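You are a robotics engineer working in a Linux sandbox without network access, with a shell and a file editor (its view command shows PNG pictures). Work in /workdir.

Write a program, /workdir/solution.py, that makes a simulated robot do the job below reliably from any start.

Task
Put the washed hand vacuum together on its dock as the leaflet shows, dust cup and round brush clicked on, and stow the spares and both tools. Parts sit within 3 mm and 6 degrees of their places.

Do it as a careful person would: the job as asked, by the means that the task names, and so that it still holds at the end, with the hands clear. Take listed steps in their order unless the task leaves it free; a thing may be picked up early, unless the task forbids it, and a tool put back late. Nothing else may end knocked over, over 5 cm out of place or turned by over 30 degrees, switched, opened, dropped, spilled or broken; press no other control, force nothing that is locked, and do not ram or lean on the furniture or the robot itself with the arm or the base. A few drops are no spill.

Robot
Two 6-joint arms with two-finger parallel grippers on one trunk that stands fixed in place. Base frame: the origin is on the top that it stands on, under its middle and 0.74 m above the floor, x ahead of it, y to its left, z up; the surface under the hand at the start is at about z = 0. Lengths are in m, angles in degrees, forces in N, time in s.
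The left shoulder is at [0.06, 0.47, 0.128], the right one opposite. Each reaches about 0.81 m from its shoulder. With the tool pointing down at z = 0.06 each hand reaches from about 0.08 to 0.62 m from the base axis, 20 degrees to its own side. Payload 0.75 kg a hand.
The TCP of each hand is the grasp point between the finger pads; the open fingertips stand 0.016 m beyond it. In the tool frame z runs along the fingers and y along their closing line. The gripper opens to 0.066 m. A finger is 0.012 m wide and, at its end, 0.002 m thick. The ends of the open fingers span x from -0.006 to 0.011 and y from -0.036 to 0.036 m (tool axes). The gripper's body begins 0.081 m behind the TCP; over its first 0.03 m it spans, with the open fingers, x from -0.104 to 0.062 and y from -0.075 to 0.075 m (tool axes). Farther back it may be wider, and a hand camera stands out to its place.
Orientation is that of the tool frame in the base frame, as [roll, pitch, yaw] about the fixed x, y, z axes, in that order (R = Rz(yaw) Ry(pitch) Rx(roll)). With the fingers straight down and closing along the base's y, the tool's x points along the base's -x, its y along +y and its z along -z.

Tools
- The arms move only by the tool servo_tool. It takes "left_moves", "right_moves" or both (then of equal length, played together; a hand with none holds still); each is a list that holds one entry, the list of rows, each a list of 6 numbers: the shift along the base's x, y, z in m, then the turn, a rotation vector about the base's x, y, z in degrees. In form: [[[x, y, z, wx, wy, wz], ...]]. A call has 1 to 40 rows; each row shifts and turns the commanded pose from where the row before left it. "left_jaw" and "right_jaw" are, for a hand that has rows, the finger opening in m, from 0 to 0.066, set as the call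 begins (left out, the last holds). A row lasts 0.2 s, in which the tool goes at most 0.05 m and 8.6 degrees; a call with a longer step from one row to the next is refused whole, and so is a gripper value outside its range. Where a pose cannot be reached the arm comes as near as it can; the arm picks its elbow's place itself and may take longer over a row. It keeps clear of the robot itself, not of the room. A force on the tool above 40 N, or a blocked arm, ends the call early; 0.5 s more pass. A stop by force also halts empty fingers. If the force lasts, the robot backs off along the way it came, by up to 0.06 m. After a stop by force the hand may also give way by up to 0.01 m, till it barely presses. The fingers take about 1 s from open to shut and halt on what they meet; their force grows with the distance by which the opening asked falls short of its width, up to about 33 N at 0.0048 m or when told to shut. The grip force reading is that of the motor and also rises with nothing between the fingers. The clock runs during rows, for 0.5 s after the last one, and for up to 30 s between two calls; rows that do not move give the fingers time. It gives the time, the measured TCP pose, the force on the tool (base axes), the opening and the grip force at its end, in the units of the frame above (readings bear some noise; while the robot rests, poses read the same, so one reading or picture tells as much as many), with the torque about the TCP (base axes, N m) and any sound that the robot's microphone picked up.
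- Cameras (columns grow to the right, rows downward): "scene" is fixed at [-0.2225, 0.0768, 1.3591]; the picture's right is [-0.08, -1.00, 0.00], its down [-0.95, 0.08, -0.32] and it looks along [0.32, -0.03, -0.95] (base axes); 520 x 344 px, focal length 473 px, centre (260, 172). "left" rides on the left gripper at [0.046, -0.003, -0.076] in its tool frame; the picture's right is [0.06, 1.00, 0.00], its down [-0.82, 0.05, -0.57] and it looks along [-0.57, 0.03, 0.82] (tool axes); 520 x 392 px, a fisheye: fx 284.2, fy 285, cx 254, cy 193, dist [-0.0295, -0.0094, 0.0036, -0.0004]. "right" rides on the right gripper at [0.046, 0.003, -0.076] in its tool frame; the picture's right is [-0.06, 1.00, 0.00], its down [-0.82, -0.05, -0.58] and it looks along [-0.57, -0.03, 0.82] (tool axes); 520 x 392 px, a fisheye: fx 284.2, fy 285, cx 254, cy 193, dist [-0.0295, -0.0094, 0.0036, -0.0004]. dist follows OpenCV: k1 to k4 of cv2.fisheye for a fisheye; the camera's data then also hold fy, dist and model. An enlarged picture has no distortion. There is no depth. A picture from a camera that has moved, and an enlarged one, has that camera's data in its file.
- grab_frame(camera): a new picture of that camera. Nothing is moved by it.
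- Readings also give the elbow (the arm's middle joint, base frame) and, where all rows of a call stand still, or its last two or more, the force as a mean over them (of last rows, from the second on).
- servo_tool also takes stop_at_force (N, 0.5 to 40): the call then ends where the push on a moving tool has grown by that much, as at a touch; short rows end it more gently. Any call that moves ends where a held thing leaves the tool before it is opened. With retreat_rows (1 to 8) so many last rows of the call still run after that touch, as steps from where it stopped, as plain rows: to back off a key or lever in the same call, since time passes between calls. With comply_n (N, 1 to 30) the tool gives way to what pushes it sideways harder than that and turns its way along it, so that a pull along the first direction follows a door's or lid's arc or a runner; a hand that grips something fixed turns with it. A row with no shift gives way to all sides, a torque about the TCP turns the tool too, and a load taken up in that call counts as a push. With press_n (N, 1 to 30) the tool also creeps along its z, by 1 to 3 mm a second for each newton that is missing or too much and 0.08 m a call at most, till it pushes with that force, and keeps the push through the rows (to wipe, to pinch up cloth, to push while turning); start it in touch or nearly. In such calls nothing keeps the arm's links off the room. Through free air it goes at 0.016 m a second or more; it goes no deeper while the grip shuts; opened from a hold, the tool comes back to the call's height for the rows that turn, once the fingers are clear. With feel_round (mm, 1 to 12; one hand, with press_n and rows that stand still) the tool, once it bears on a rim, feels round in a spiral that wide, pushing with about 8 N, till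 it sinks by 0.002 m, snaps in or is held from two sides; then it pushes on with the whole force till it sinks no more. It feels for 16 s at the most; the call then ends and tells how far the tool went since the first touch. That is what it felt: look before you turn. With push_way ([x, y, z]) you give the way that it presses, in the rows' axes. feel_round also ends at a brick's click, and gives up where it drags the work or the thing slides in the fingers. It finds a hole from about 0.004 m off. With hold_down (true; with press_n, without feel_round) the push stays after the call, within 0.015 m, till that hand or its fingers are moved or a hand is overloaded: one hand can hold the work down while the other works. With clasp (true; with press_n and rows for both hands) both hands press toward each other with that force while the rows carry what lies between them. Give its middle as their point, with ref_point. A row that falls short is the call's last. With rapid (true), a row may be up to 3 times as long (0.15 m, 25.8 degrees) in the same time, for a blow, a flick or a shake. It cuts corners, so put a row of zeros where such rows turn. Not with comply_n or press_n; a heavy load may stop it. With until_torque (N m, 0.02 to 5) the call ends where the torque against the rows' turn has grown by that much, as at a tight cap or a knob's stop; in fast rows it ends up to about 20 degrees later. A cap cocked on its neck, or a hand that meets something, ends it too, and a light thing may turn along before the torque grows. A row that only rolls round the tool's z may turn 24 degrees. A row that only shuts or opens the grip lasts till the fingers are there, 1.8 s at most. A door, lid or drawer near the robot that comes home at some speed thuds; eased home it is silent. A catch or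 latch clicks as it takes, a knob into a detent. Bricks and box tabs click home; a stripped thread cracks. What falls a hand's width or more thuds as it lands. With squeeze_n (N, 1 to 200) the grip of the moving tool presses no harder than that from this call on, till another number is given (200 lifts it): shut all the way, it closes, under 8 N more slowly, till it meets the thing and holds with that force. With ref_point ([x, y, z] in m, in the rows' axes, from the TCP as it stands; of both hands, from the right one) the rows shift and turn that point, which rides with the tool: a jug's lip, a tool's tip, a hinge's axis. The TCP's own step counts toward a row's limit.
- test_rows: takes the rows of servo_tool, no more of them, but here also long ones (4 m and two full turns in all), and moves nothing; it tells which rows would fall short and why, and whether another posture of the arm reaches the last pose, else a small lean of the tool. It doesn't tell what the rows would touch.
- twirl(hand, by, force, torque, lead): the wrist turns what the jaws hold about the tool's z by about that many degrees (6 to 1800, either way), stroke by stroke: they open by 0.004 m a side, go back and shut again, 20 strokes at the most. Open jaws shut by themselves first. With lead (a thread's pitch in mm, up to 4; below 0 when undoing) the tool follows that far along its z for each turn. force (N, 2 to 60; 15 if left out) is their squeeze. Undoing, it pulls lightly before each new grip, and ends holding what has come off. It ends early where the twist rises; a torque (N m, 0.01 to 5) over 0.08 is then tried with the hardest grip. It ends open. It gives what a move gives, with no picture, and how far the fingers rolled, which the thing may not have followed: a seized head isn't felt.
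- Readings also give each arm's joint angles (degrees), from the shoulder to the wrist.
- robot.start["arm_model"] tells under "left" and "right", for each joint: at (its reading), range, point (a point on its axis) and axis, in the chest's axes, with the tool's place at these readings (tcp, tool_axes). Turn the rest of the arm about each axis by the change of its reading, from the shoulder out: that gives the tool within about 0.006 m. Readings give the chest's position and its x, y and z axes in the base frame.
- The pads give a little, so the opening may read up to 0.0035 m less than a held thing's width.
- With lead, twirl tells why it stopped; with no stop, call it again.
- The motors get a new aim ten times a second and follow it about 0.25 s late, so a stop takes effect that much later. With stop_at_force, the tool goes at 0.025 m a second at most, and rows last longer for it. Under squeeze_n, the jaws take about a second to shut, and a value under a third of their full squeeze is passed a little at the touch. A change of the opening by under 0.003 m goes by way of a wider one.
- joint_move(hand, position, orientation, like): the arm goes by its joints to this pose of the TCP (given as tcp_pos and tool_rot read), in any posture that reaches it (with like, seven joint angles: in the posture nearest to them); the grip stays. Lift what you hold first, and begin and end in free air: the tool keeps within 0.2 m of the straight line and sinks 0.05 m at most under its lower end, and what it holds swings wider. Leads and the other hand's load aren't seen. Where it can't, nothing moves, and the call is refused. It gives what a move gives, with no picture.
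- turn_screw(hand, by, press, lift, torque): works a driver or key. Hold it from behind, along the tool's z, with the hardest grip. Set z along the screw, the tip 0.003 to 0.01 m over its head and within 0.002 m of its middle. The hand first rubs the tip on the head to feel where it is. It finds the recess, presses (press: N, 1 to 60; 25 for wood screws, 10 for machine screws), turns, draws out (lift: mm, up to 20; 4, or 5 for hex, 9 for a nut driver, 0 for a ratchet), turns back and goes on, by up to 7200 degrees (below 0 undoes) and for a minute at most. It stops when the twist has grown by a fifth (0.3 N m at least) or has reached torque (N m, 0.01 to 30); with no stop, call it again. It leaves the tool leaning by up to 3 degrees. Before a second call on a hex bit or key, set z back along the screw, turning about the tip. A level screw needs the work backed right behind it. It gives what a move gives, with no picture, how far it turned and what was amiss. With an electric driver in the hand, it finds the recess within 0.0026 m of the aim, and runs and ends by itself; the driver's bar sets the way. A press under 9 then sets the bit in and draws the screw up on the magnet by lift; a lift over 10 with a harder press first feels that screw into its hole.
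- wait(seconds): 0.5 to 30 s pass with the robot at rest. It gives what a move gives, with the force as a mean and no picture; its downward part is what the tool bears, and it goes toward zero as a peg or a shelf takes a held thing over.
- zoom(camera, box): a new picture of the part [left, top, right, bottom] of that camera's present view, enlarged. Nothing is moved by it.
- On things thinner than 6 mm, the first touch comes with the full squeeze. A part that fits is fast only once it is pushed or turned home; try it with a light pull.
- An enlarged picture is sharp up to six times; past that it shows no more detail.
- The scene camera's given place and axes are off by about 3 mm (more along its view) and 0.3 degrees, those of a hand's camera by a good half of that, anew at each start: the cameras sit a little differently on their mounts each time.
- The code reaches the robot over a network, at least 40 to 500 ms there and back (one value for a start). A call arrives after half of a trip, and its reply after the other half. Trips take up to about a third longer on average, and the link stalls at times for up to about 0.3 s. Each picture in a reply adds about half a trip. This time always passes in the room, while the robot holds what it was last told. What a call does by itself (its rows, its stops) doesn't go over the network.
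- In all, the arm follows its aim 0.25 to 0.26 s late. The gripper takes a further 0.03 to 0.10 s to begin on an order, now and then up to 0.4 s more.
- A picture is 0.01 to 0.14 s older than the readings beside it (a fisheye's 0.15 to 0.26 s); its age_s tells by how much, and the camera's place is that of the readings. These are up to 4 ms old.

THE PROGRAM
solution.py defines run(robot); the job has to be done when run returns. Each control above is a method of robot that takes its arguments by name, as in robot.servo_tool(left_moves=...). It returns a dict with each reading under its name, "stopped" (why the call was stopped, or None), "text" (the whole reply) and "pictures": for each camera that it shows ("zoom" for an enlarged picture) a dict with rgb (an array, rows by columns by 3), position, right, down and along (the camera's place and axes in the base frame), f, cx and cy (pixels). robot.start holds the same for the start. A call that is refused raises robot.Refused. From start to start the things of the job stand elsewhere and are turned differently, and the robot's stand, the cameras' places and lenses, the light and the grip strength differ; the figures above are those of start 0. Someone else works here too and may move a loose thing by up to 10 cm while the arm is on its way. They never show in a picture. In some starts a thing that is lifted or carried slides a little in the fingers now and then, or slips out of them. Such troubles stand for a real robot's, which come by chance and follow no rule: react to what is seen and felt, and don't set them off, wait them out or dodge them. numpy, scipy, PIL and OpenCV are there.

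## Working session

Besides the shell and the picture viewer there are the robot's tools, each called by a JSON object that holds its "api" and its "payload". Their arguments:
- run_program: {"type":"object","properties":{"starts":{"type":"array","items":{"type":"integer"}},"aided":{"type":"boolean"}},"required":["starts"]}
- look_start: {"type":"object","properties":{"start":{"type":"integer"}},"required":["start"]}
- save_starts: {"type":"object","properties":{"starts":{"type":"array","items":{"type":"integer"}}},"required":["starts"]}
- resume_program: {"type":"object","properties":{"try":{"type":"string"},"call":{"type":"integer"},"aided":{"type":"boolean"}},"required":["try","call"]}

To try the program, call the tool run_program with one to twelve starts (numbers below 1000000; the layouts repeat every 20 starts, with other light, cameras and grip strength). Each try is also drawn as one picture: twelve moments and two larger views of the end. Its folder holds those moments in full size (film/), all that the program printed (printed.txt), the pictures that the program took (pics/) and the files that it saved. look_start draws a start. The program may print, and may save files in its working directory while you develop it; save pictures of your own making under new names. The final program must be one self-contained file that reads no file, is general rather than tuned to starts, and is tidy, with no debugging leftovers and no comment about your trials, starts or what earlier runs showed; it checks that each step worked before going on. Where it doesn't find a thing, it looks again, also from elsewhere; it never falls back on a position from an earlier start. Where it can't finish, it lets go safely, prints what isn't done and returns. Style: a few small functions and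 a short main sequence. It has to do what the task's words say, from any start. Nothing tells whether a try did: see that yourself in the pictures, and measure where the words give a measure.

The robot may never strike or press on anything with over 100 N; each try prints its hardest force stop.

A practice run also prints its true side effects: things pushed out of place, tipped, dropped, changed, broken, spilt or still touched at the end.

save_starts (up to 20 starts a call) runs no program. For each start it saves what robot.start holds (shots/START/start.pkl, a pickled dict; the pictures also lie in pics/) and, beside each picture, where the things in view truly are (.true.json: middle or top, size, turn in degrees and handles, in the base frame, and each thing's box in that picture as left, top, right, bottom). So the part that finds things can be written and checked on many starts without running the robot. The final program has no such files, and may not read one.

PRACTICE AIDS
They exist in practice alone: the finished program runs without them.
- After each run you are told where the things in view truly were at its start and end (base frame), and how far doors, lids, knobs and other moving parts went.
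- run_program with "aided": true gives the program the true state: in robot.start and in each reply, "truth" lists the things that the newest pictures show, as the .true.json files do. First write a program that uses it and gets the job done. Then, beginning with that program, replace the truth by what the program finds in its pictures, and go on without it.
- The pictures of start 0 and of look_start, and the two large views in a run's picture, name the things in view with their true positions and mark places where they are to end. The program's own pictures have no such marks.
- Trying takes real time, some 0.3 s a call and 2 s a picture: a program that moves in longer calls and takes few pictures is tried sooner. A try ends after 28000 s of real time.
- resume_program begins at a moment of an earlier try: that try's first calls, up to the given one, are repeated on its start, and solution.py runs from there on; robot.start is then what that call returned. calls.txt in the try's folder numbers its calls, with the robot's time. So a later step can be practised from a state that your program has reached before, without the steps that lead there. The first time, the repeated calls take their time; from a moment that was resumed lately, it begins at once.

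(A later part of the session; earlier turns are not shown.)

View /tmp/m.png

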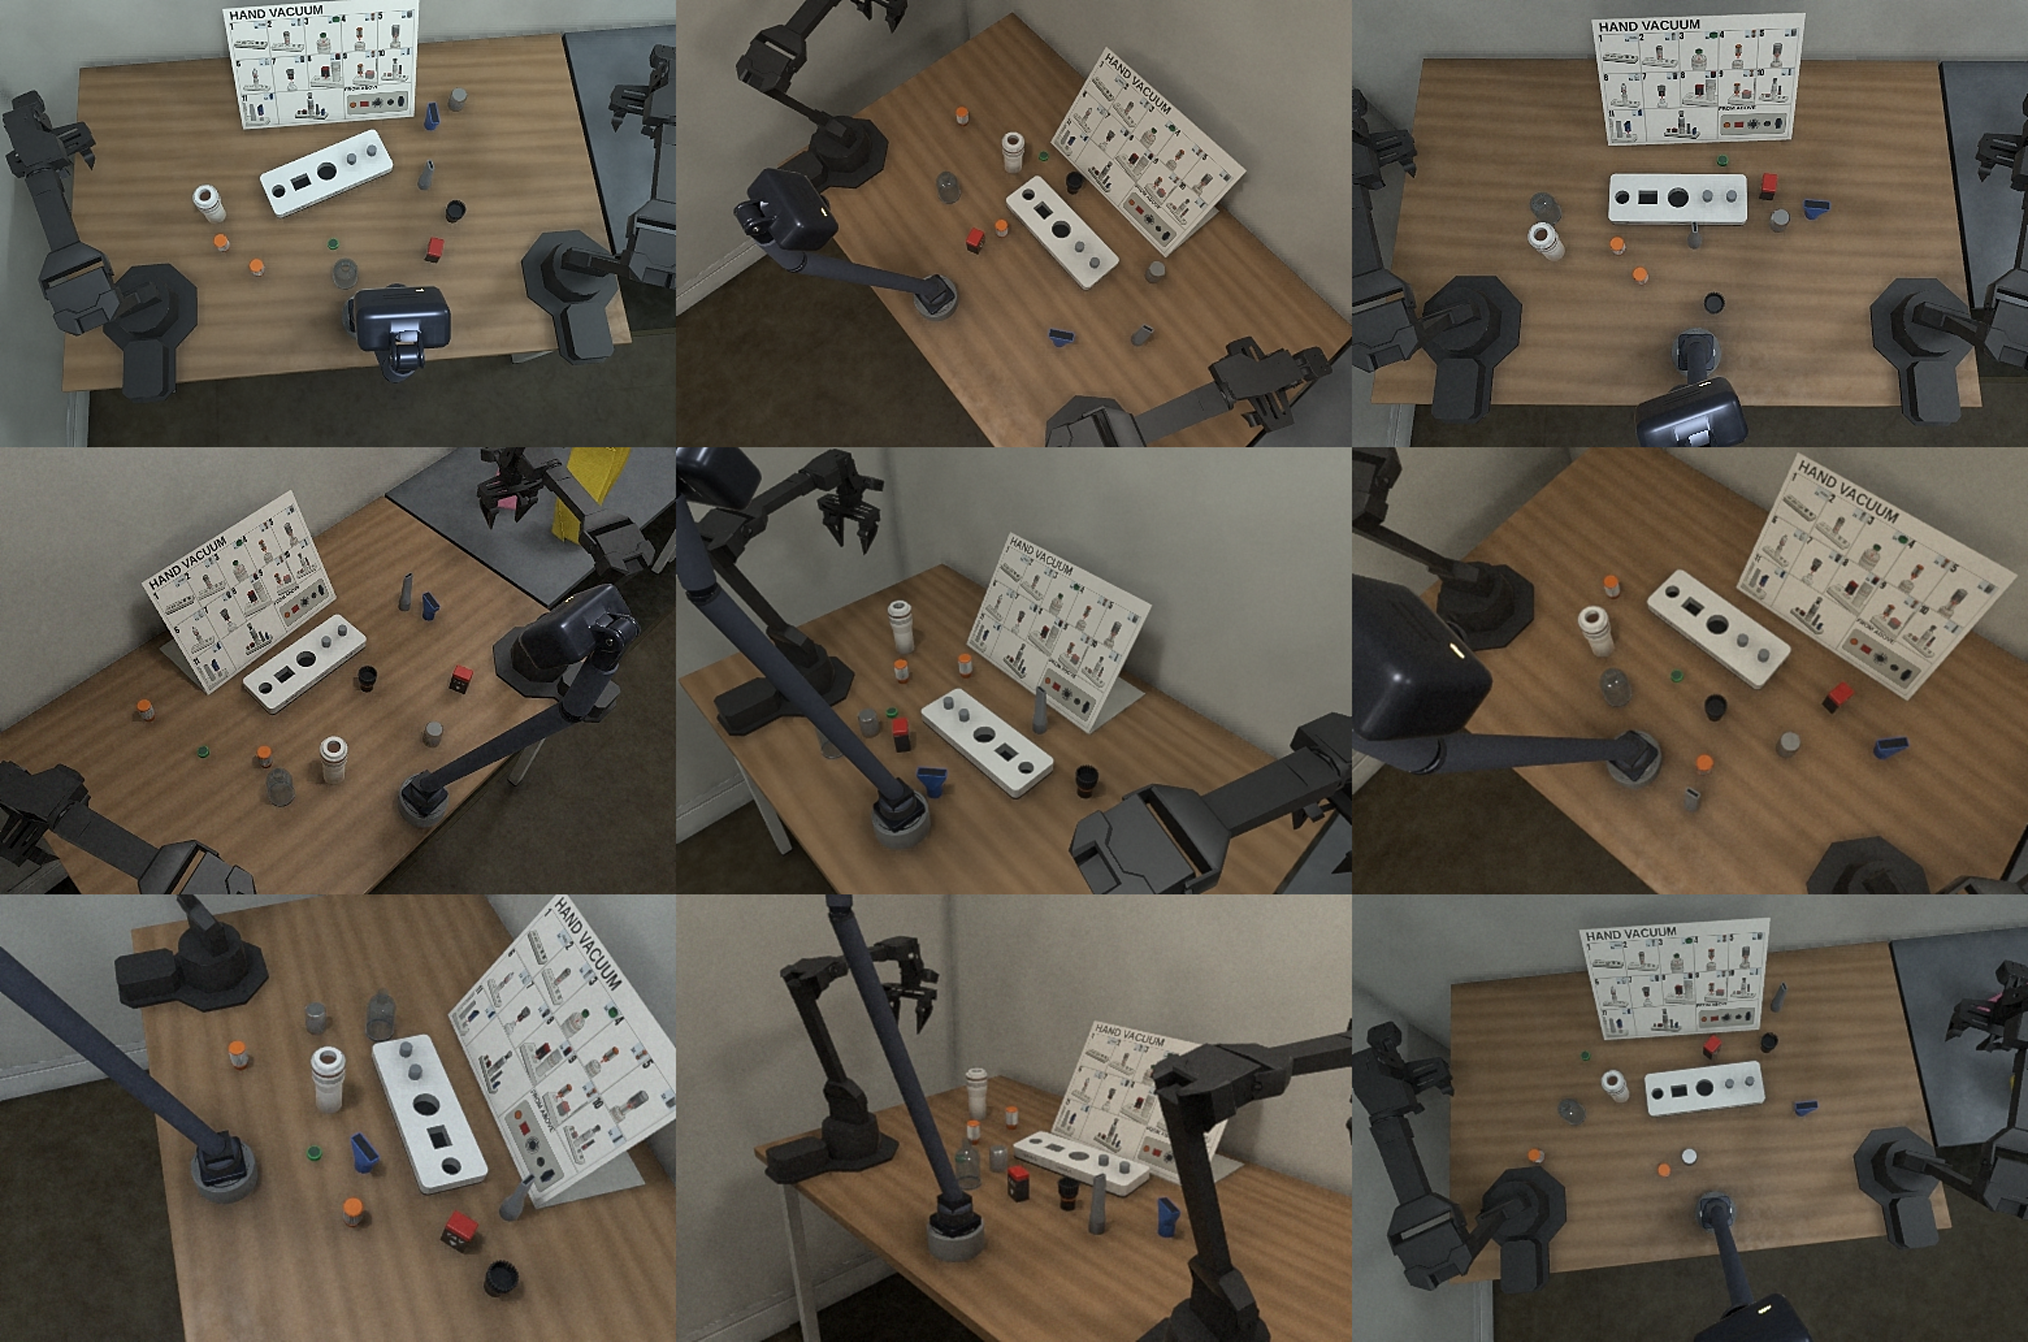

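```bash
cd /workdir/dev; ls -la . src tests; wc -l src/*.py tests/*.py *.py; cat src/a_geom.py src/b_shapes.py
```

```text
.:
total 84
drwxr-xr-x 4 agent agent 4096 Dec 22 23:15 .
drwxr-xr-x 7 agent agent 4096 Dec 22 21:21 ..
-rw-r--r-- 1 agent agent  880 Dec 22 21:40 an_cmd.py
-rw-r--r-- 1 agent agent 1507 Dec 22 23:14 an_err.py
-rw-r--r-- 1 agent agent 1281 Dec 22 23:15 an_err2.py
-rw-r--r-- 1 agent agent  865 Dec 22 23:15 an_err3.py
-rw-r--r-- 1 agent agent 2463 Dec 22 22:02 an_model.py
-rw-r--r-- 1 agent agent  465 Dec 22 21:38 build.py
-rw-r--r-- 1 agent agent 3941 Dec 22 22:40 calib.py
-rw-r--r-- 1 agent agent  344 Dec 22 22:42 ed.py
-rw-r--r-- 1 agent agent 1323 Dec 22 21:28 kin0.py
-rwxr-xr-x 1 agent agent  385 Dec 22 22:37 lg
-rw-r--r-- 1 agent agent 2641 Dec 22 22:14 lib.py
-rw-r--r-- 1 agent agent  657 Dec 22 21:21 mont.py
-rw-r--r-- 1 agent agent  658 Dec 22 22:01 show.py
-rw-r--r-- 1 agent agent 2351 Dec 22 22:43 smoke.py
drwxr-xr-x 2 agent agent 4096 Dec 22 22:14 src
-rw-r--r-- 1 agent agent  581 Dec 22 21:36 t_plan.py
drwxr-xr-x 2 agent agent 4096 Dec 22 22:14 tests
-rw-r--r-- 1 agent agent 1663 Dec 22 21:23 util.py
-rw-r--r-- 1 agent agent 3082 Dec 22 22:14 z_dev.py

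src:
total 72
drwxr-xr-x 2 agent agent  4096 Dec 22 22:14 .
drwxr-xr-x 4 agent agent  4096 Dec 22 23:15 ..
-rw-r--r-- 1 agent agent  1263 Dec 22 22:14 a_geom.py
-rw-r--r-- 1 agent agent  6563 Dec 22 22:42 b_shapes.py
-rw-r--r-- 1 agent agent  9186 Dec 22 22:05 c_view.py
-rw-r--r-- 1 agent agent 13647 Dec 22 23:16 d_arm.py
-rw-r--r-- 1 agent agent  9861 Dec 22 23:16 e_plan.py
-rw-r--r-- 1 agent agent  8092 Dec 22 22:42 g_skill.py
-rw-r--r-- 1 agent agent  2334 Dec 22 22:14 h_main.py

tests:
total 24
drwxr-xr-x 2 agent agent 4096 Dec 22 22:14 .
drwxr-xr-x 4 agent agent 4096 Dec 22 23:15 ..
-rw-r--r-- 1 agent agent 1874 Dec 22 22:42 aided.py
-rw-r--r-- 1 agent agent  753 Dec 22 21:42 arm.py
-rw-r--r-- 1 agent agent 1517 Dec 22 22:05 calib.py
-rw-r--r-- 1 agent agent 3156 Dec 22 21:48 first.py
   61 src/a_geom.py
  117 src/b_shapes.py
  183 src/c_view.py
  281 src/d_arm.py
  217 src/e_plan.py
  184 src/g_skill.py
   46 src/h_main.py
   36 tests/aided.py
   15 tests/arm.py
   26 tests/calib.py
   53 tests/first.py
   14 an_cmd.py
   27 an_err.py
   19 an_err2.py
   12 an_err3.py
   39 an_model.py
   10 build.py
   39 calib.py
    8 ed.py
   23 kin0.py
   45 lib.py
   11 mont.py
   12 show.py
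   34 smoke.py
    9 t_plan.py
   27 util.py
   53 z_dev.py
 1601 total
from collections import namedtuple
from itertools import product

import cv2
import numpy as np
from scipy.spatial.distance import cdist
from scipy.spatial.transform import Rotation

MM = 0.001
DEG = np.pi / 180
UP = np.array([0.0, 0.0, 1.0])


# ---------------------------------------------------------------- poses

def pose(shift=(0, 0, 0), turn=(0, 0, 0)):
    """A 4x4 pose from a position and a rotation vector."""
    T = np.eye(4)
    T[:3, :3] = cv2.Rodrigues(np.asarray(turn, float))[0]
    T[:3, 3] = shift
    return T


def inv(T):
    return np.linalg.inv(T)


def carry(T, points):
    return points @ T[:3, :3].T + T[:3, 3]


def turn_of(T):
    return Rotation.from_matrix(T[:3, :3]).as_rotvec()


def moved(T, step):
    """T shifted by step[:3] and turned about its own origin by step[3:], in base axes."""
    out = pose(turn=step[3:]) @ T if len(step) > 3 else T.copy()
    out[:3, 3] = T[:3, 3] + step[:3]
    return out


def step_between(A, B):
    return np.r_[B[:3, 3] - A[:3, 3], turn_of(B @ inv(A))]


def norm(v):
    return np.linalg.norm(v, axis=-1)


def unit(v):
    return v / (norm(v)[..., None] + 1e-12)


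def yaw_of(T):
    return np.arctan2(T[1, 0], T[0, 0])


def lean_of(T):
    return np.arccos(np.clip(T[2, 2], -1, 1))


# ---------------------------------------------------------------- shapes

def outline(z, half_x, half_y, corner):
    """48 points round a rounded rectangle; a circle if all three sizes are equal."""
    angle = (np.arange(48) + 0.5) * np.pi / 24
    way = np.c_[np.cos(angle), np.sin(angle)]
    return np.c_[np.sign(way) * [half_x - corner, half_y - corner] + corner * way, np.full(48, z)]


def section(row):
    """(z, radius) or (z, half x, half y, corner radius) in mm, as four numbers in m."""
    sizes = [v for v in row if not isinstance(v, str)]
    return np.array(sizes if len(sizes) == 4 else sizes + sizes[1:] * 2, float) * MM


def edge_samples(start, end, side_a, side_b, sharp, spacing):
    """Rows of (point, direction, the normals to both sides, sharpness) along line pieces."""
    run = np.r_[0, np.cumsum(norm(end - start))]
    spots = np.interp(np.arange(spacing / 2, run[-1] - 1e-9, spacing), run, np.arange(len(run)))
    piece, along = spots.astype(int), (end - start)[spots.astype(int)]
    return np.c_[start[piece] + (spots - piece)[:, None] * along, unit(along), side_a[piece], side_b[piece],
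                 np.full(len(piece), sharp)]


class Solid:
    """A stack of sections. A section that names a colour shows as an edge, with that colour
    above it. Marks are further lines on the top face."""

    def __init__(self, rows, marks=(), x=0, spacing=2.03):
        self.rows = np.array([section(row) for row in rows])
        self.offset = np.array([x * MM, 0, 0])
        rings = np.array([outline(*row) for row in self.rows]) + self.offset
        after = np.roll(rings, -1, axis=1)
        top = np.tile(UP, (48, 1))
        walls = unit(np.cross(after[:-1] - rings[1:], after[1:] - rings[:-1]))
        faces = [-top, *walls, top]
        edges = [edge_samples(rings[i], after[i], faces[i], faces[i + 1],
                              isinstance(row[-1], str), spacing * MM) for i, row in enumerate(rows)]
        edges += [edge_samples(rings[i], rings[i + 1], wall, np.roll(wall, 1, axis=0), 0, spacing * MM)
                  for i, wall in enumerate(walls)]
        for mark_x, row in marks:
            ring = outline(*section(row)) + [mark_x * MM, 0, 0]
            edges.append(edge_samples(ring, np.roll(ring, -1, axis=0), top, top, 1, spacing * MM))
        self.edges = np.vstack(edges)

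    def gap(self, points):
        """About how far points lie outside the solid (below 0: inside)."""
        x, y, z = np.moveaxis(points - self.offset, -1, 0)
        half_x, half_y, corner = (np.interp(z, self.rows[:, 0], self.rows[:, i]) for i in (1, 2, 3))
        dx, dy = abs(x) - half_x + corner, abs(y) - half_y + corner
        side = np.hypot(dx.clip(0), dy.clip(0)) + np.maximum(dx, dy).clip(None, 0) - corner
        above = np.maximum(z - self.rows[-1, 0], self.rows[0, 0] - z)
        return np.hypot(side.clip(0), above.clip(0)) + np.maximum(side, above).clip(None, 0)


class Shape:
    def __init__(self, *solids, clear=False):
        self.solids, self.clear = solids, clear
        self.edges = np.vstack([solid.edges for solid in solids])
        self.height = self.edges[:, 2].max()
        self.radius = norm(self.edges[:, :2]).max()
        self.round = bool(np.all(solids[0].rows[:, 1] == solids[0].rows[:, 2]))

    def gap(self, points):
        return np.min([solid.gap(points) for solid in self.solids], axis=0)

    def hides(self, points, eye, margin):
        """Which points the shape hides from an eye (all in its own frame)."""
        ray = unit(eye - points)
        to_middle = UP * self.height / 2 - points
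        nearest = np.sum(to_middle * ray, axis=1)
        ball = np.hypot(self.radius, self.height / 2) + abs(margin)
        half = np.sqrt((ball ** 2 - norm(to_middle) ** 2 + nearest ** 2).clip(0))
        first, last = (nearest - half).clip(MM), np.minimum(nearest + half, norm(eye - points))
        hidden = last > first
        if hidden.any():
            depth = np.linspace(first[hidden], last[hidden], 32)[..., None]
            hidden[hidden] = self.gap(points[hidden] + depth * ray[hidden]).min(axis=0) < margin
        return hidden

    def seen_edges(self, eye):
        """Points and directions of the lines that the shape shows to an eye in its own frame."""
        E = self.edges
        ray = eye - E[:, :3]
        front_a, front_b = np.sum(ray * E[:, 6:9], axis=1) > 0, np.sum(ray * E[:, 9:12], axis=1) > 0
        E = E[(front_a != front_b) | (E[:, 12] > 0) & (front_a | self.clear)]
        if not self.clear:
            E = E[~self.hides(E[:, :3], eye, -0.15 * MM)]
        return E[:, :3], E[:, 3:6]


PEG = [(32, 11, 'grey'), (50, 11), (52, 10, 'grey')]
SHAPES = {
    'dock': Shape(Solid([(0, 147.5, 52.5, 10.5, 'black'), (8.5, 147.5, 52.5, 10.5),
                         (8.51, 150, 55, 12.3, 'white'), (32, 150, 55, 12.3, 'white')],
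                        [(-122, (32, 15.8, 'black')), (-66, (32, 20.8, 15.8, 0.1, 'black')),
                         (0, (32, 23.3, 'black'))], spacing=4),
                  Solid(PEG, x=64), Solid(PEG, x=116)),
    'motor': Shape(Solid([(0, 19.7, 'white'), (4, 22.5), (66, 22.5), (88.5, 27), (114, 27, 'copper'),
                          (121, 27, 'white'), (125, 27), (125.01, 22.5), (131, 22.5), (133, 21.1)],
                         [(0, (133, 14.1, 'copper'))])),
    'disc': Shape(Solid([(0, 11, 'green'), (1.2, 12.4), (10.9, 12.4), (12.1, 11.2)], [(0, (12.3, 10.15, 'felt'))])),
    'filter': Shape(Solid([(0, 11.2, 'orange'), (2, 12.7), (12, 12.7), (12.01, 14.9), (16, 14.9, 'white'),
                           (50, 14.9, 'orange'), (53, 14.9), (55, 13)])),
    'guard': Shape(Solid([(0, 19.6, 'steel'), (48.8, 19.6), (52, 17, 'grey')])),
    'cup': Shape(Solid([(0, 27.6, 'smoke'), (6.2, 27.6, 'smoke'), (6.21, 27), (68, 27), (77, 23.5), (85, 11.2),
                        (103, 11.2), (105, 10)]), clear=True),
    'brush': Shape(Solid([(0, 15.5, 'black'), (22.2, 15.5, 'copper'), (26.4, 15.5, 'black'), (34, 20.5),
                          (41.5, 20.3), (56, 22)])),
    'battery': Shape(Solid([(0, 18.4, 13.4, 0.5, 'black'), (1.5, 20, 15, 2), (52, 20, 15, 2, 'red'),
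                            (60.5, 20, 15, 2.5), (62, 18.5, 13.5, 1)])),
    'crevice': Shape(Solid([(0, 15.4, 'grey'), (26, 15.4), (46, 13.6, 7, 4.5), (115, 12, 5, 3, 'grey')],
                           [(0, (115.1, 10, 3, 0.1, 'black'))])),
    'upholstery': Shape(Solid([(0, 15.4, 'blue'), (26, 15.4), (50, 10, 28, 6.5), (60, 8, 28, 1.5, 'blue')],
                              [(0, (60.1, 7.9, 26, 0.1, 'black'))])),
}
```

```bash
cd /workdir/dev; cat src/c_view.py
```

```text
# ---------------------------------------------------------------- pictures

class View:
    """A picture with its camera; frame is the camera's pose (x right, y down, z ahead)."""

    def __init__(self, picture):
        self.rgb = picture['rgb'].astype(np.float32)
        self.frame = np.eye(4)
        self.frame[:3, :3] = Rotation.from_matrix(
            np.array([picture[axis] for axis in ('right', 'down', 'along')]).T).as_matrix()
        self.frame[:3, 3] = picture['position']
        self.focal = np.array([picture['f'], picture.get('fy', picture['f'])])
        self.centre = np.array([picture['cx'], picture['cy']]) - 0.5
        self.fisheye = picture['dist'] if picture.get('model') == 'fisheye' else None
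        self.free = np.zeros(self.rgb.shape[:2], np.float32)
        self.free[3:-3, 3:-3] = 1
        if self.fisheye is not None:
            rows, columns = np.indices(self.free.shape)
            self.free *= np.hypot(columns - self.centre[0], rows - self.centre[1]) < 0.96 * self.focal[0]
        self.blockers, self.balls = [], np.zeros((0, 4))
        self.tone = cv2.GaussianBlur(self.rgb + 25, (0, 0), 0.8)

    def project(self, points):
        x, y, z = np.moveaxis(carry(inv(self.frame), points), -1, 0)
        if self.fisheye is None:
            scale = 1 / z.clip(1e-3)
        else:
            off = np.hypot(x, y) + 1e-9
            angle = np.arctan2(off, z)
            scale = angle * np.polyval([*self.fisheye[::-1], 1], angle.clip(0, 1.6) ** 2) / off
        return np.stack([x * scale, y * scale], axis=-1) * self.focal + self.centre

    def lines(self, points, directions):
        """Pixels of edge points, and the way across the edge at each."""
        pixels = self.project(points)
        along = unit(self.project(points + 1e-4 * directions) - pixels)
        return pixels, along[..., ::-1] * [1, -1]

    def box(self, points):
        """The part of the picture to enlarge so that it shows the points."""
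        pixels, size = self.project(points), np.array(self.free.shape[::-1])
        form = size if self.fisheye is None else size[[1, 1]]
        half = form * np.clip((np.ptp(pixels, axis=0) / form).max(), 1 / 6, 1) / 2
        middle = np.clip((pixels.min(axis=0) + pixels.max(axis=0)) / 2, half, size - half)
        return np.round(np.r_[middle - half, middle + half]).astype(int).tolist()


def snap(robot, camera, box=None):
    if box is None:
        return View(robot.grab_frame(camera=camera)['pictures'][camera])
    return View(robot.zoom(camera=camera, box=box)['pictures']['zoom'])


def around(T, radius, low, high):
    """Points on two rings about a pose's z axis."""
    return carry(T, np.vstack([outline(z, radius, radius, radius)[::4] for z in (low, high)]))


def sample(image, pixels):
    flat = pixels.reshape(-1, 2).astype(np.float32)
    grid = np.resize(flat, (len(flat) // 1000 + 1, 1000, 2))
    values = cv2.remap(image, grid, None, cv2.INTER_LINEAR, borderMode=cv2.BORDER_REPLICATE)
    return values.reshape(-1, *image.shape[2:])[:len(flat)].reshape(pixels.shape[:-1] + image.shape[2:])


def in_sight(eye, points, solids, balls):
    """Which points are hidden neither by solids (shape, pose) nor by balls."""
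    ray, to_ball = points - eye, balls[:, :3] - eye
    along = np.clip(unit(ray) @ to_ball.T, 0, norm(ray)[:, None])
    seen = np.all(norm(to_ball - along[..., None] * unit(ray)[:, None]) > balls[:, 3], axis=1)
    for shape, T in solids:
        if not shape.clear:
            seen[seen] = ~shape.hides(carry(inv(T), points[seen]), carry(inv(T), eye), 0.8 * MM)
    return seen


def edges_in_view(view, things, T, others=()):
    """The visible edge points and directions of things (shape, pose) that ride on pose T."""
    eye = view.frame[:3, 3]
    placed = [(shape, T @ place) for shape, place in things]
    others = [*others, *[(shape, view.frame @ place) for shape, place in view.blockers]]
    found = []
    for i, (shape, place) in enumerate(placed):
        points, directions = shape.seen_edges(carry(inv(place), eye))
        points, directions = carry(place, points), directions @ place[:3, :3].T
        found.append(np.c_[points, directions][in_sight(eye, points, placed[:i] + placed[i + 1:] + others, view.balls)])
    found = np.vstack(found)
    return found[:, :3], found[:, 3:]


def edge_peaks(view, pixels, across, reach):
    """For each edge point, how clear an edge lies at each half pixel across it, and just where."""
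    steps = np.arange(-reach - 1.5, reach + 1.75, 0.5)
    spots = pixels[:, None] + steps[:, None] * across[:, None]
    along = (across[:, ::-1] * [1, -1])[:, None]
    tone = sum(sample(view.tone, spots + k * along) for k in (-1.5, 0, 1.5)) / 3
    change = tone[:, 4:] - tone[:, :-4]
    grey = change.mean(axis=-1)
    slope = np.hypot(grey, 2 * norm(change - grey[..., None]))
    before, here, after = slope[:, :-2], slope[:, 1:-1], slope[:, 2:]
    peak = (here > before) & (here >= after) & (sample(view.free, spots[:, 3:-3]) > 0.99)
    offsets = steps[3:-3] + 0.25 * peak * (after - before) / (2 * here - before - after + 1e-9)
    contrast = here / tone[:, 3:-3].mean(axis=-1)
    return peak * contrast ** 2 / (contrast ** 2 + 0.06 ** 2) * (1 + contrast.clip(0, 0.5)) / 1.5, offsets


def pixel_rates(view, points, across, origin):
    """How far edge points go across themselves for each of the six small motions of their body."""
    base = view.project(points)
    slope = np.stack([np.sum((view.project(points + 1e-5 * axis) - base) * across, axis=1) / 1e-5
                      for axis in np.eye(3)], axis=1)
    return np.c_[slope, np.cross(points - origin, slope)]


class Fit:
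    def __init__(self, T, score, spread, count):
        self.T, self.score, self.spread, self.count = T, score, spread, count


def fit_edges(view, things, T, guess, doubt, others=(), widths=(4, 2, 1.2, 0.8)):
    """Draw pose T onto the picture's edges. doubt is the covariance of the guess."""
    stiffness = np.linalg.inv(doubt)
    for width in widths:
        points, directions = edges_in_view(view, things, T, others)
        pixels, across = view.lines(points, directions)
        inside = sample(view.free, pixels) > 0.99
        if inside.sum() < 15:
            return Fit(guess, 0, doubt, 0)
        points, pixels, across = points[inside], pixels[inside], across[inside]
        clear, offsets = edge_peaks(view, pixels, across, np.ceil(2.5 * width + 1))
        rates = pixel_rates(view, points, across, T[:3, 3])
        to_guess, step, each = step_between(T, guess), np.zeros(6), np.arange(len(points))
        for _ in range(5):
            pull = clear * np.exp(-0.5 * ((offsets - (rates @ step)[:, None]) / width) ** 2)
            best = pull.argmax(axis=1)
            weighted = rates.T * pull[each, best] / (1.5 * width) ** 2
            spread = np.linalg.inv(weighted @ rates + stiffness)
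            step = spread @ (weighted @ offsets[each, best] + stiffness @ to_guess)
        T = moved(T, step)
    return Fit(T, pull[each, best].mean(), spread, len(points))


def likely_starts(view, things, guess, doubt, others, count):
    """Poses near the guess at which the outline lies on edges, by shifting it over the picture."""
    points, directions = edges_in_view(view, things, guess, others)
    pixels, across = view.lines(points, directions)
    inside = np.flatnonzero(sample(view.free, pixels) > 0.99)
    if len(inside) < 15:
        return [guess]
    inside = inside[::len(inside) // 150 + 1]
    points, pixels, across = points[inside], pixels[inside], across[inside]
    flow = np.array([pixel_rates(view, points, axis, guess[:3, 3]).mean(axis=0) for axis in np.eye(2)])
    scatter = flow @ doubt @ flow.T
    to_step = doubt @ flow.T @ np.linalg.inv(scatter)
    reach = int(np.clip(3 * np.sqrt(scatter.diagonal().max()), 4, 70))
    side = np.arange(-reach, reach + 1, 2)
    shifts = np.stack(np.meshgrid(side, side), axis=-1)
    clear, _ = edge_peaks(view, pixels, across, 2 * reach)
    clear = cv2.GaussianBlur(cv2.dilate(clear, np.ones((1, 7))), (9, 1), 2)
    rates = pixel_rates(view, points, across, guess[:3, 3]) @ to_step
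    column = np.round(2 * shifts @ rates.T).astype(int) + clear.shape[1] // 2
    score = clear[np.arange(len(points)), column.clip(0, clear.shape[1] - 1)].mean(axis=-1)
    score -= 0.005 * np.sum(shifts @ np.linalg.inv(scatter) * shifts, axis=-1)
    peaks = score == cv2.dilate(score, np.ones((3, 3)))
    order = np.argsort(-score[peaks])[:count]
    return [moved(guess, to_step @ shift) for shift in shifts[peaks][order]]


def locate(view, things, guess, doubt, others=(), tries=4):
    """The best fit of things near a guess."""
    def merit(fit):
        off = step_between(guess, fit.T)
        return fit.score - 0.004 * off @ np.linalg.solve(doubt, off)

    starts = likely_starts(view, things, guess, doubt, others, tries)
    return max((fit_edges(view, things, T, guess, doubt, others) for T in starts), key=merit)


def doubt_of(side, height, lean, yaw):
    """A covariance from standard deviations in mm and degrees."""
    return np.diag(np.array([side * MM, side * MM, height * MM, lean * DEG, lean * DEG, yaw * DEG]) ** 2)
```

```bash
cd /workdir/dev; cat src/d_arm.py
```

```text
# ---------------------------------------------------------------- arms

OPEN = 66 * MM
PAD = np.array([2.5, 0, 8]) * MM
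FINGER_ROWS = [(0, 5.4, 0.6, 0.05), (50, 16.2, 9.2, 0.05)]
FINGER_END = Shape(Solid(FINGER_ROWS, spacing=1))
FINGER = Shape(Solid(FINGER_ROWS + [(59, 18, 11, 0.05), (68, 27, 12, 0.05), (78, 28, 12, 0.05),
                                    (95, 19, 12, 0.05)]))

# An arm's errors: of the six joint readings, of its foot's place, and a rest at the tool (shift and
# turn) that holds only near the present posture.
ERROR_MEAN = np.r_[0, 0.25 * DEG, np.zeros(6), 3.5 * MM, np.zeros(6)]
ERROR_DOUBT = np.diag(np.r_[np.array([1, 0.4, 0.4, 3.2, 1.4, 2.7]) * DEG,
                            np.array([8, 8, 2, 2, 2, 2]) * MM, np.full(3, 0.6 * DEG)] ** 2)
REST = np.arange(15) >= 9


class Trouble(Exception):
    """A step did not work out."""


def gripper_balls(opening):
    """Balls (x, y, z, radius) that fill the hand, in the tool frame; the fingers come first."""
    finger = [(3, 1, 13, 3.5), (4, 3, 5, 5), (5, 4.5, -4, 6), (6, 7, -15, 8), (7, 10, -28, 11),
              (9, 14, -42, 13), (18, 17, -57, 14), (8, 18, -70, 14)]
    balls = [(2.5 + i * x, j * (y + opening / MM / 2), z, r)
             for x, y, z, r in finger for i in (-1, 1) for j in (-1, 1)]
    balls += [(x, y, -90, 17) for x in (-6, 11) for y in range(-63, 64, 18)]
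    balls += [(-3, 0, z, 37) for z in range(-118, -205, -28)]
    balls += [(54, 0, -82, 13), (35, 0, -86, 9), (-50, 0, -128, 22)]
    balls += [(x, y, z, 22) for x, z in ((-72, -127), (-93, -121)) for y in (-8, 8)]
    return np.array(balls) * MM


def about(axis, angles):
    return Rotation.from_euler(axis, angles).as_matrix()


def lever(arm):
    """Turns a small motion of a body into the same motion told for a point that lies arm farther."""
    return np.block([[np.eye(3), np.cross(arm, np.eye(3))], [np.zeros((3, 3)), np.eye(3)]])


def doubt_moved(doubt, arm):
    return lever(arm) @ doubt @ lever(arm).T


def give(q):
    """How far the joints sag under the arm's weight, and how far friction holds them back."""
    upper, fore, hand = np.sin(np.cumsum(q[[1, 2, 4]]))
    weight = np.array([0, 0.6 * upper + 0.4 * fore + 0.1 * hand, fore + 0.25 * hand, 0, hand, 0])
    return (weight * [0, 1.8, 0.35, 0, 0.3, 0] * DEG,
            (abs(weight) * [0, 0.95, 0, 0, 0, 0] + [0.16, 0.45, 0.45, 0.1, 0.17, 0.15]) * DEG)


class Arm:
    """One arm. It keeps track of how its true pose differs from the readings (error, doubt),
    of the joint angles that its motors are told (aim) and of how far they fall short (trim)."""

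    def __init__(self, robot, name, team):
        self.robot, self.name, self.team = robot, name, team
        model = robot.start['arm_model'][name]
        joints = np.array([*model['point'][1:6:2], model['tcp']])
        self.shoulder = joints[0] + robot.start['chest position']
        self.lengths = norm(np.diff(joints, axis=0))
        self.error, self.doubt = ERROR_MEAN, ERROR_DOUBT.copy()
        self.load = self.grip = self.held_width = self.empty_trim = None
        self.heard, self.refuge = '', None
        self.read(robot.start)
        self.aim, self.trim = self.q - give(self.q)[0] / 2, np.array([0, 0.4, 0, 0, 0, 0]) * DEG
        zero = (self.q - np.delete(model['at'], 2) * DEG) * [0, 1, 1, 0, 0, 0]
        self.low, self.high = np.delete(model['range'], 2, axis=0).T * DEG + zero
        self.low[[2, 4]] = 12 * DEG, 6 * DEG
        self.lens = View(robot.start['pictures'][name])
        self.mount = self.find_mount(self.lens)
        self.lens.frame = self.mount @ inv(self.reading) @ self.lens.frame

    def read(self, reply):
        self.reading = pose(reply[self.name + '_tcp_pos'])
        self.reading[:3, :3] = about('xyz', np.array(reply[self.name + '_tool_rot']) * DEG)
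        self.q = self.solve(self.reading[None])[0]
        self.opening = reply[self.name + '_opening']
        self.force = np.array(reply[self.name + '_wrist_force'])  #D
        self.place_tool()

    def place_tool(self):
        self.tool = self.posture(self.q[None])[0][0]
        if self.load:
            self.load.T = self.tool @ self.grip

    @property
    def other(self):
        return self.team[self is self.team[0]]

    def fingers(self, shape):
        return [(shape, pose([PAD[0], side * (self.opening / 2 + 0.6 * MM), 16 * MM],
                             [np.pi + side * 11.8 * DEG, 0, 0])) for side in (1, -1)]

    def find_mount(self, view):
        """How far the camera sits off its given place on the tool, from where it sees the fingers."""
        fit = locate(view, self.fingers(FINGER_END), self.reading, doubt_of(2, 2, 0.15, 0.15), tries=2)
        return inv(fit.T) @ self.reading if fit.score > 0.35 else np.eye(4)

    def look(self, at=None):
        """A picture from the hand; if points are given, one that is enlarged to show them."""
        view = snap(self.robot, self.name, None if at is None else self.lens.box(carry(inv(self.tool), at)))
        view.frame = self.tool @ self.mount @ inv(self.reading) @ view.frame
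        view.blockers = [(shape, inv(view.frame) @ self.tool @ place) for shape, place in self.fingers(FINGER)]
        view.balls = self.other.body()
        return view

    def rates(self, T):
        """How a pose that rides on the tool changes with each of the arm's errors."""
        poses = self.posture(self.q + 1e-5 * np.eye(6))[0]
        joints = np.array([step_between(self.tool, S) for S in poses]).T / 1e-5
        return lever((T - self.tool)[:3, 3]) @ np.c_[joints, np.eye(6, 3), np.eye(6)]

    def doubt_at(self, T):
        return self.rates(T) @ self.doubt @ self.rates(T).T

    def loosen(self, T, doubt):
        self.doubt[9:, 9:] += doubt_moved(doubt, (self.tool - T)[:3, 3])

    def correct(self, seeming, true, doubt):
        """Take in that what seemed to this arm to have one pose truly has another, within a doubt."""
        before, tool = self.doubt_at(true), true @ inv(seeming) @ self.tool
        gain = self.doubt @ self.rates(true).T @ inv(before)
        self.doubt = self.doubt - gain @ (before - doubt) @ gain.T
        self.error = self.error + gain @ step_between(seeming, true)
        self.place_tool()
        self.error[REST] += step_between(self.tool, tool)
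        self.place_tool()

    def solve(self, poses):
        """Joint angles for read poses; a pose out of reach gets a straight elbow."""
        upper, fore, hand = self.lengths
        wrist = poses[:, :3, 3] - hand * poses[:, :3, 2] - self.shoulder
        waist = np.arctan2(wrist[:, 1], wrist[:, 0])
        elbow = np.arccos(np.clip((norm(wrist) ** 2 - upper ** 2 - fore ** 2) / (2 * upper * fore), -1, 1))
        lift = (np.arctan2(norm(wrist[:, :2]), wrist[:, 2])
                - np.arctan2(fore * np.sin(elbow), upper + fore * np.cos(elbow)))
        M = about('ZY', np.c_[waist, lift + elbow]).transpose(0, 2, 1) @ poses[:, :3, :3]
        return np.c_[waist, lift, elbow, np.arctan2(M[:, 1, 2], M[:, 0, 2]),
                     np.arccos(M[:, 2, 2].clip(-1, 1)), np.arctan2(M[:, 2, 1], -M[:, 2, 0])]

    def joints_for(self, poses):
        """Joint readings for true poses."""
        poses = np.array(poses)
        poses[:, :3, :3] = pose(turn=-self.error[12:])[:3, :3] @ poses[:, :3, :3]
        poses[:, :3, 3] -= self.error[6:9] + self.error[9:12]
        return self.solve(poses) - self.error[:6]

    def forward(self, q):
        """Read poses, elbows and wrists for rows of joint angles."""
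        upper, fore, hand = self.lengths
        elbow = self.shoulder + upper * about('ZY', q[:, :2])[:, :, 2]
        forearm = about('ZY', np.c_[q[:, 0], q[:, 1] + q[:, 2]])
        wrist = elbow + fore * forearm[:, :, 2]
        poses = np.tile(np.eye(4), (len(q), 1, 1))
        poses[:, :3, :3] = forearm @ about('ZYZ', q[:, 3:])
        poses[:, :3, 3] = wrist + hand * poses[:, :3, 2]
        return poses, elbow, wrist

    def posture(self, q):
        """True poses, elbows and wrists for rows of joint readings."""
        poses, elbow, wrist = self.forward(q + self.error[:6])
        shift = self.error[6:9] + self.error[9:12]
        poses[:, :3, :3] = pose(turn=self.error[12:])[:3, :3] @ poses[:, :3, :3]
        poses[:, :3, 3] += shift
        return poses, elbow + shift, wrist + shift

    def leeway(self, q):
        return np.minimum(q - self.low, self.high - q).min(axis=1)

    def balls(self, q, hand):
        """For rows of joint angles, the balls of the hand given and those that fill the arm."""
        poses, elbow, wrist = self.posture(q)
        share = np.linspace(0.1, 1, 8)[:, None]
        centres = np.hstack([hand[:, :3] @ poses[:, :3, :3].transpose(0, 2, 1) + poses[:, None, :3, 3],
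                             wrist[:, None] + share * (elbow - wrist)[:, None],
                             elbow[:, None] + 0.8 * share * (self.shoulder - elbow)[:, None]])
        radii = np.r_[hand[:, 3], [0.04] * 3, [0.058] * 6, [0.045] * 7]
        return np.dstack([centres, np.tile(radii, (len(q), 1))])

    def body(self):
        return self.balls(self.q[None], gripper_balls(self.opening))[0]

    def send(self, rows, **options):
        """One call of the servo."""
        before = self.q
        reply = self.robot.servo_tool(**{self.name + '_moves': [np.round(rows, 6).tolist()]}, **options)
        for arm in self.team:
            arm.read(reply)
        kept = np.exp(-abs(self.q - before).max() / (40 * DEG) * REST)
        self.error = self.error * kept
        self.doubt = self.doubt * np.outer(kept, kept) + ERROR_DOUBT * (1 - kept ** 2)
        self.place_tool()
        self.heard += str(reply.get('heard') or '')
        if reply['stopped']:
            self.aim = self.q
        if self.load and (self.opening < 0.7 * self.held_width or 'left the tool' in str(reply['stopped'])):
            raise Trouble(f'the {self.unload().kind} slipped out of the fingers')
        return reply

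    def load_with(self, part):
        self.load, self.grip = part, inv(self.tool) @ part.T
        self.held_width, self.empty_trim = self.opening, self.trim

    def unload(self):
        part, self.load, self.trim = self.load, None, self.empty_trim
        return part

    def drive(self, aims, rest=1, **options):
        """Tell the motors a series of joint angles, then rest for some rows."""
        rows = np.vstack([rows_through(self.forward(np.array([self.aim, *aims]))[0]), np.zeros((rest, 6))])
        self.aim = aims[-1]
        for first in range(0, len(rows), 40):
            reply = self.send(rows[first:first + 40], **options)
            if reply['stopped']:
                break
        return reply

    def follow(self, path, pace=25 * MM, free=True, **options):
        """Go along a path of joint angles, leading each joint by what it gives.
        In free air, what is left over at the end goes into the trim."""
        path = np.vstack([self.q, path])
        size = np.maximum(norm(np.diff(self.forward(path)[0][:, :3, 3], axis=0)) / pace,
                          abs(np.diff(path, axis=0)).max(axis=1) / (8 * DEG))
        clock = np.r_[0, np.cumsum(size + 1e-9)]
        ticks = np.linspace(0, clock[-1], int(clock[-1]) + 2)
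        path = np.array([np.interp(ticks, clock, joint) for joint in path.T]).T
        sag, band = give(self.q)
        side, aims = np.clip((self.aim - self.trim + sag - self.q) / band, -0.8, 0.8), []
        for before, q in zip(path, path[1:]):
            sag, band = give(q)
            side = np.clip(side + (q - before) / (0.05 * band + 0.04 * DEG), -1, 1)
            aims.append(q - sag + band * side + self.trim)
        reply = self.drive(aims, 3 if pace > 10 * MM else 1, **options)
        if free and reply['stopped']:
            raise Trouble('the arm was stopped on its way')
        if free:
            miss = path[-1] - self.q
            self.trim = np.clip(self.trim + 0.3 * miss / max(1, abs(miss).max() / DEG), -2 * DEG, 2 * DEG)
            log('follow', len(aims), step_between(self.forward(path[-1:])[0][0], self.reading) / [MM, MM, MM, DEG, DEG, DEG], self.trim / DEG, side[1:3])  #D
        return reply

    def line(self, start, end):
        """Joint angles along the straight way between two true poses."""
        step = step_between(start, end)
        count = int(max(norm(step[:3]) / (8 * MM), norm(step[3:]) / (4 * DEG))) + 1
        return self.joints_for([moved(start, step * (i + 1) / count) for i in range(count)])

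    def go(self, T, pace=15 * MM, **options):
        path = self.line(self.tool, T)
        if self.leeway(path)[-1] < -5 * DEG or abs(np.diff([self.q, *path], axis=0)).max() > 1:
            raise Trouble('the pose is out of reach')
        return self.follow(path, pace, **options)

    def settle(self, T, within, tries=3, point=PAD):
        """Go to T till a point of the tool is within (sideways, up or down) of its place."""
        for _ in range(tries):
            miss = carry(T, point) - carry(self.tool, point)
            turn = norm(step_between(self.tool, T)[3:])
            if norm(miss[:2]) < within[0] and abs(miss[2]) < within[1] and turn < DEG:
                return
            self.go(T)

    def set_jaw(self, opening, **options):
        return self.send(np.zeros((1, 6)), **{self.name + '_jaw': float(min(opening, OPEN))}, **options)


def rows_through(poses):
    """Servo rows that lead through poses."""
    rows = []
    for A, B in zip(poses, poses[1:]):
        row = step_between(A, B) / [1, 1, 1, DEG, DEG, DEG]
        count = int(max(norm(row[:3]) / 0.049, norm(row[3:]) / 8.5)) + 1
        rows += [row / count] * count
    return np.array(rows)
```

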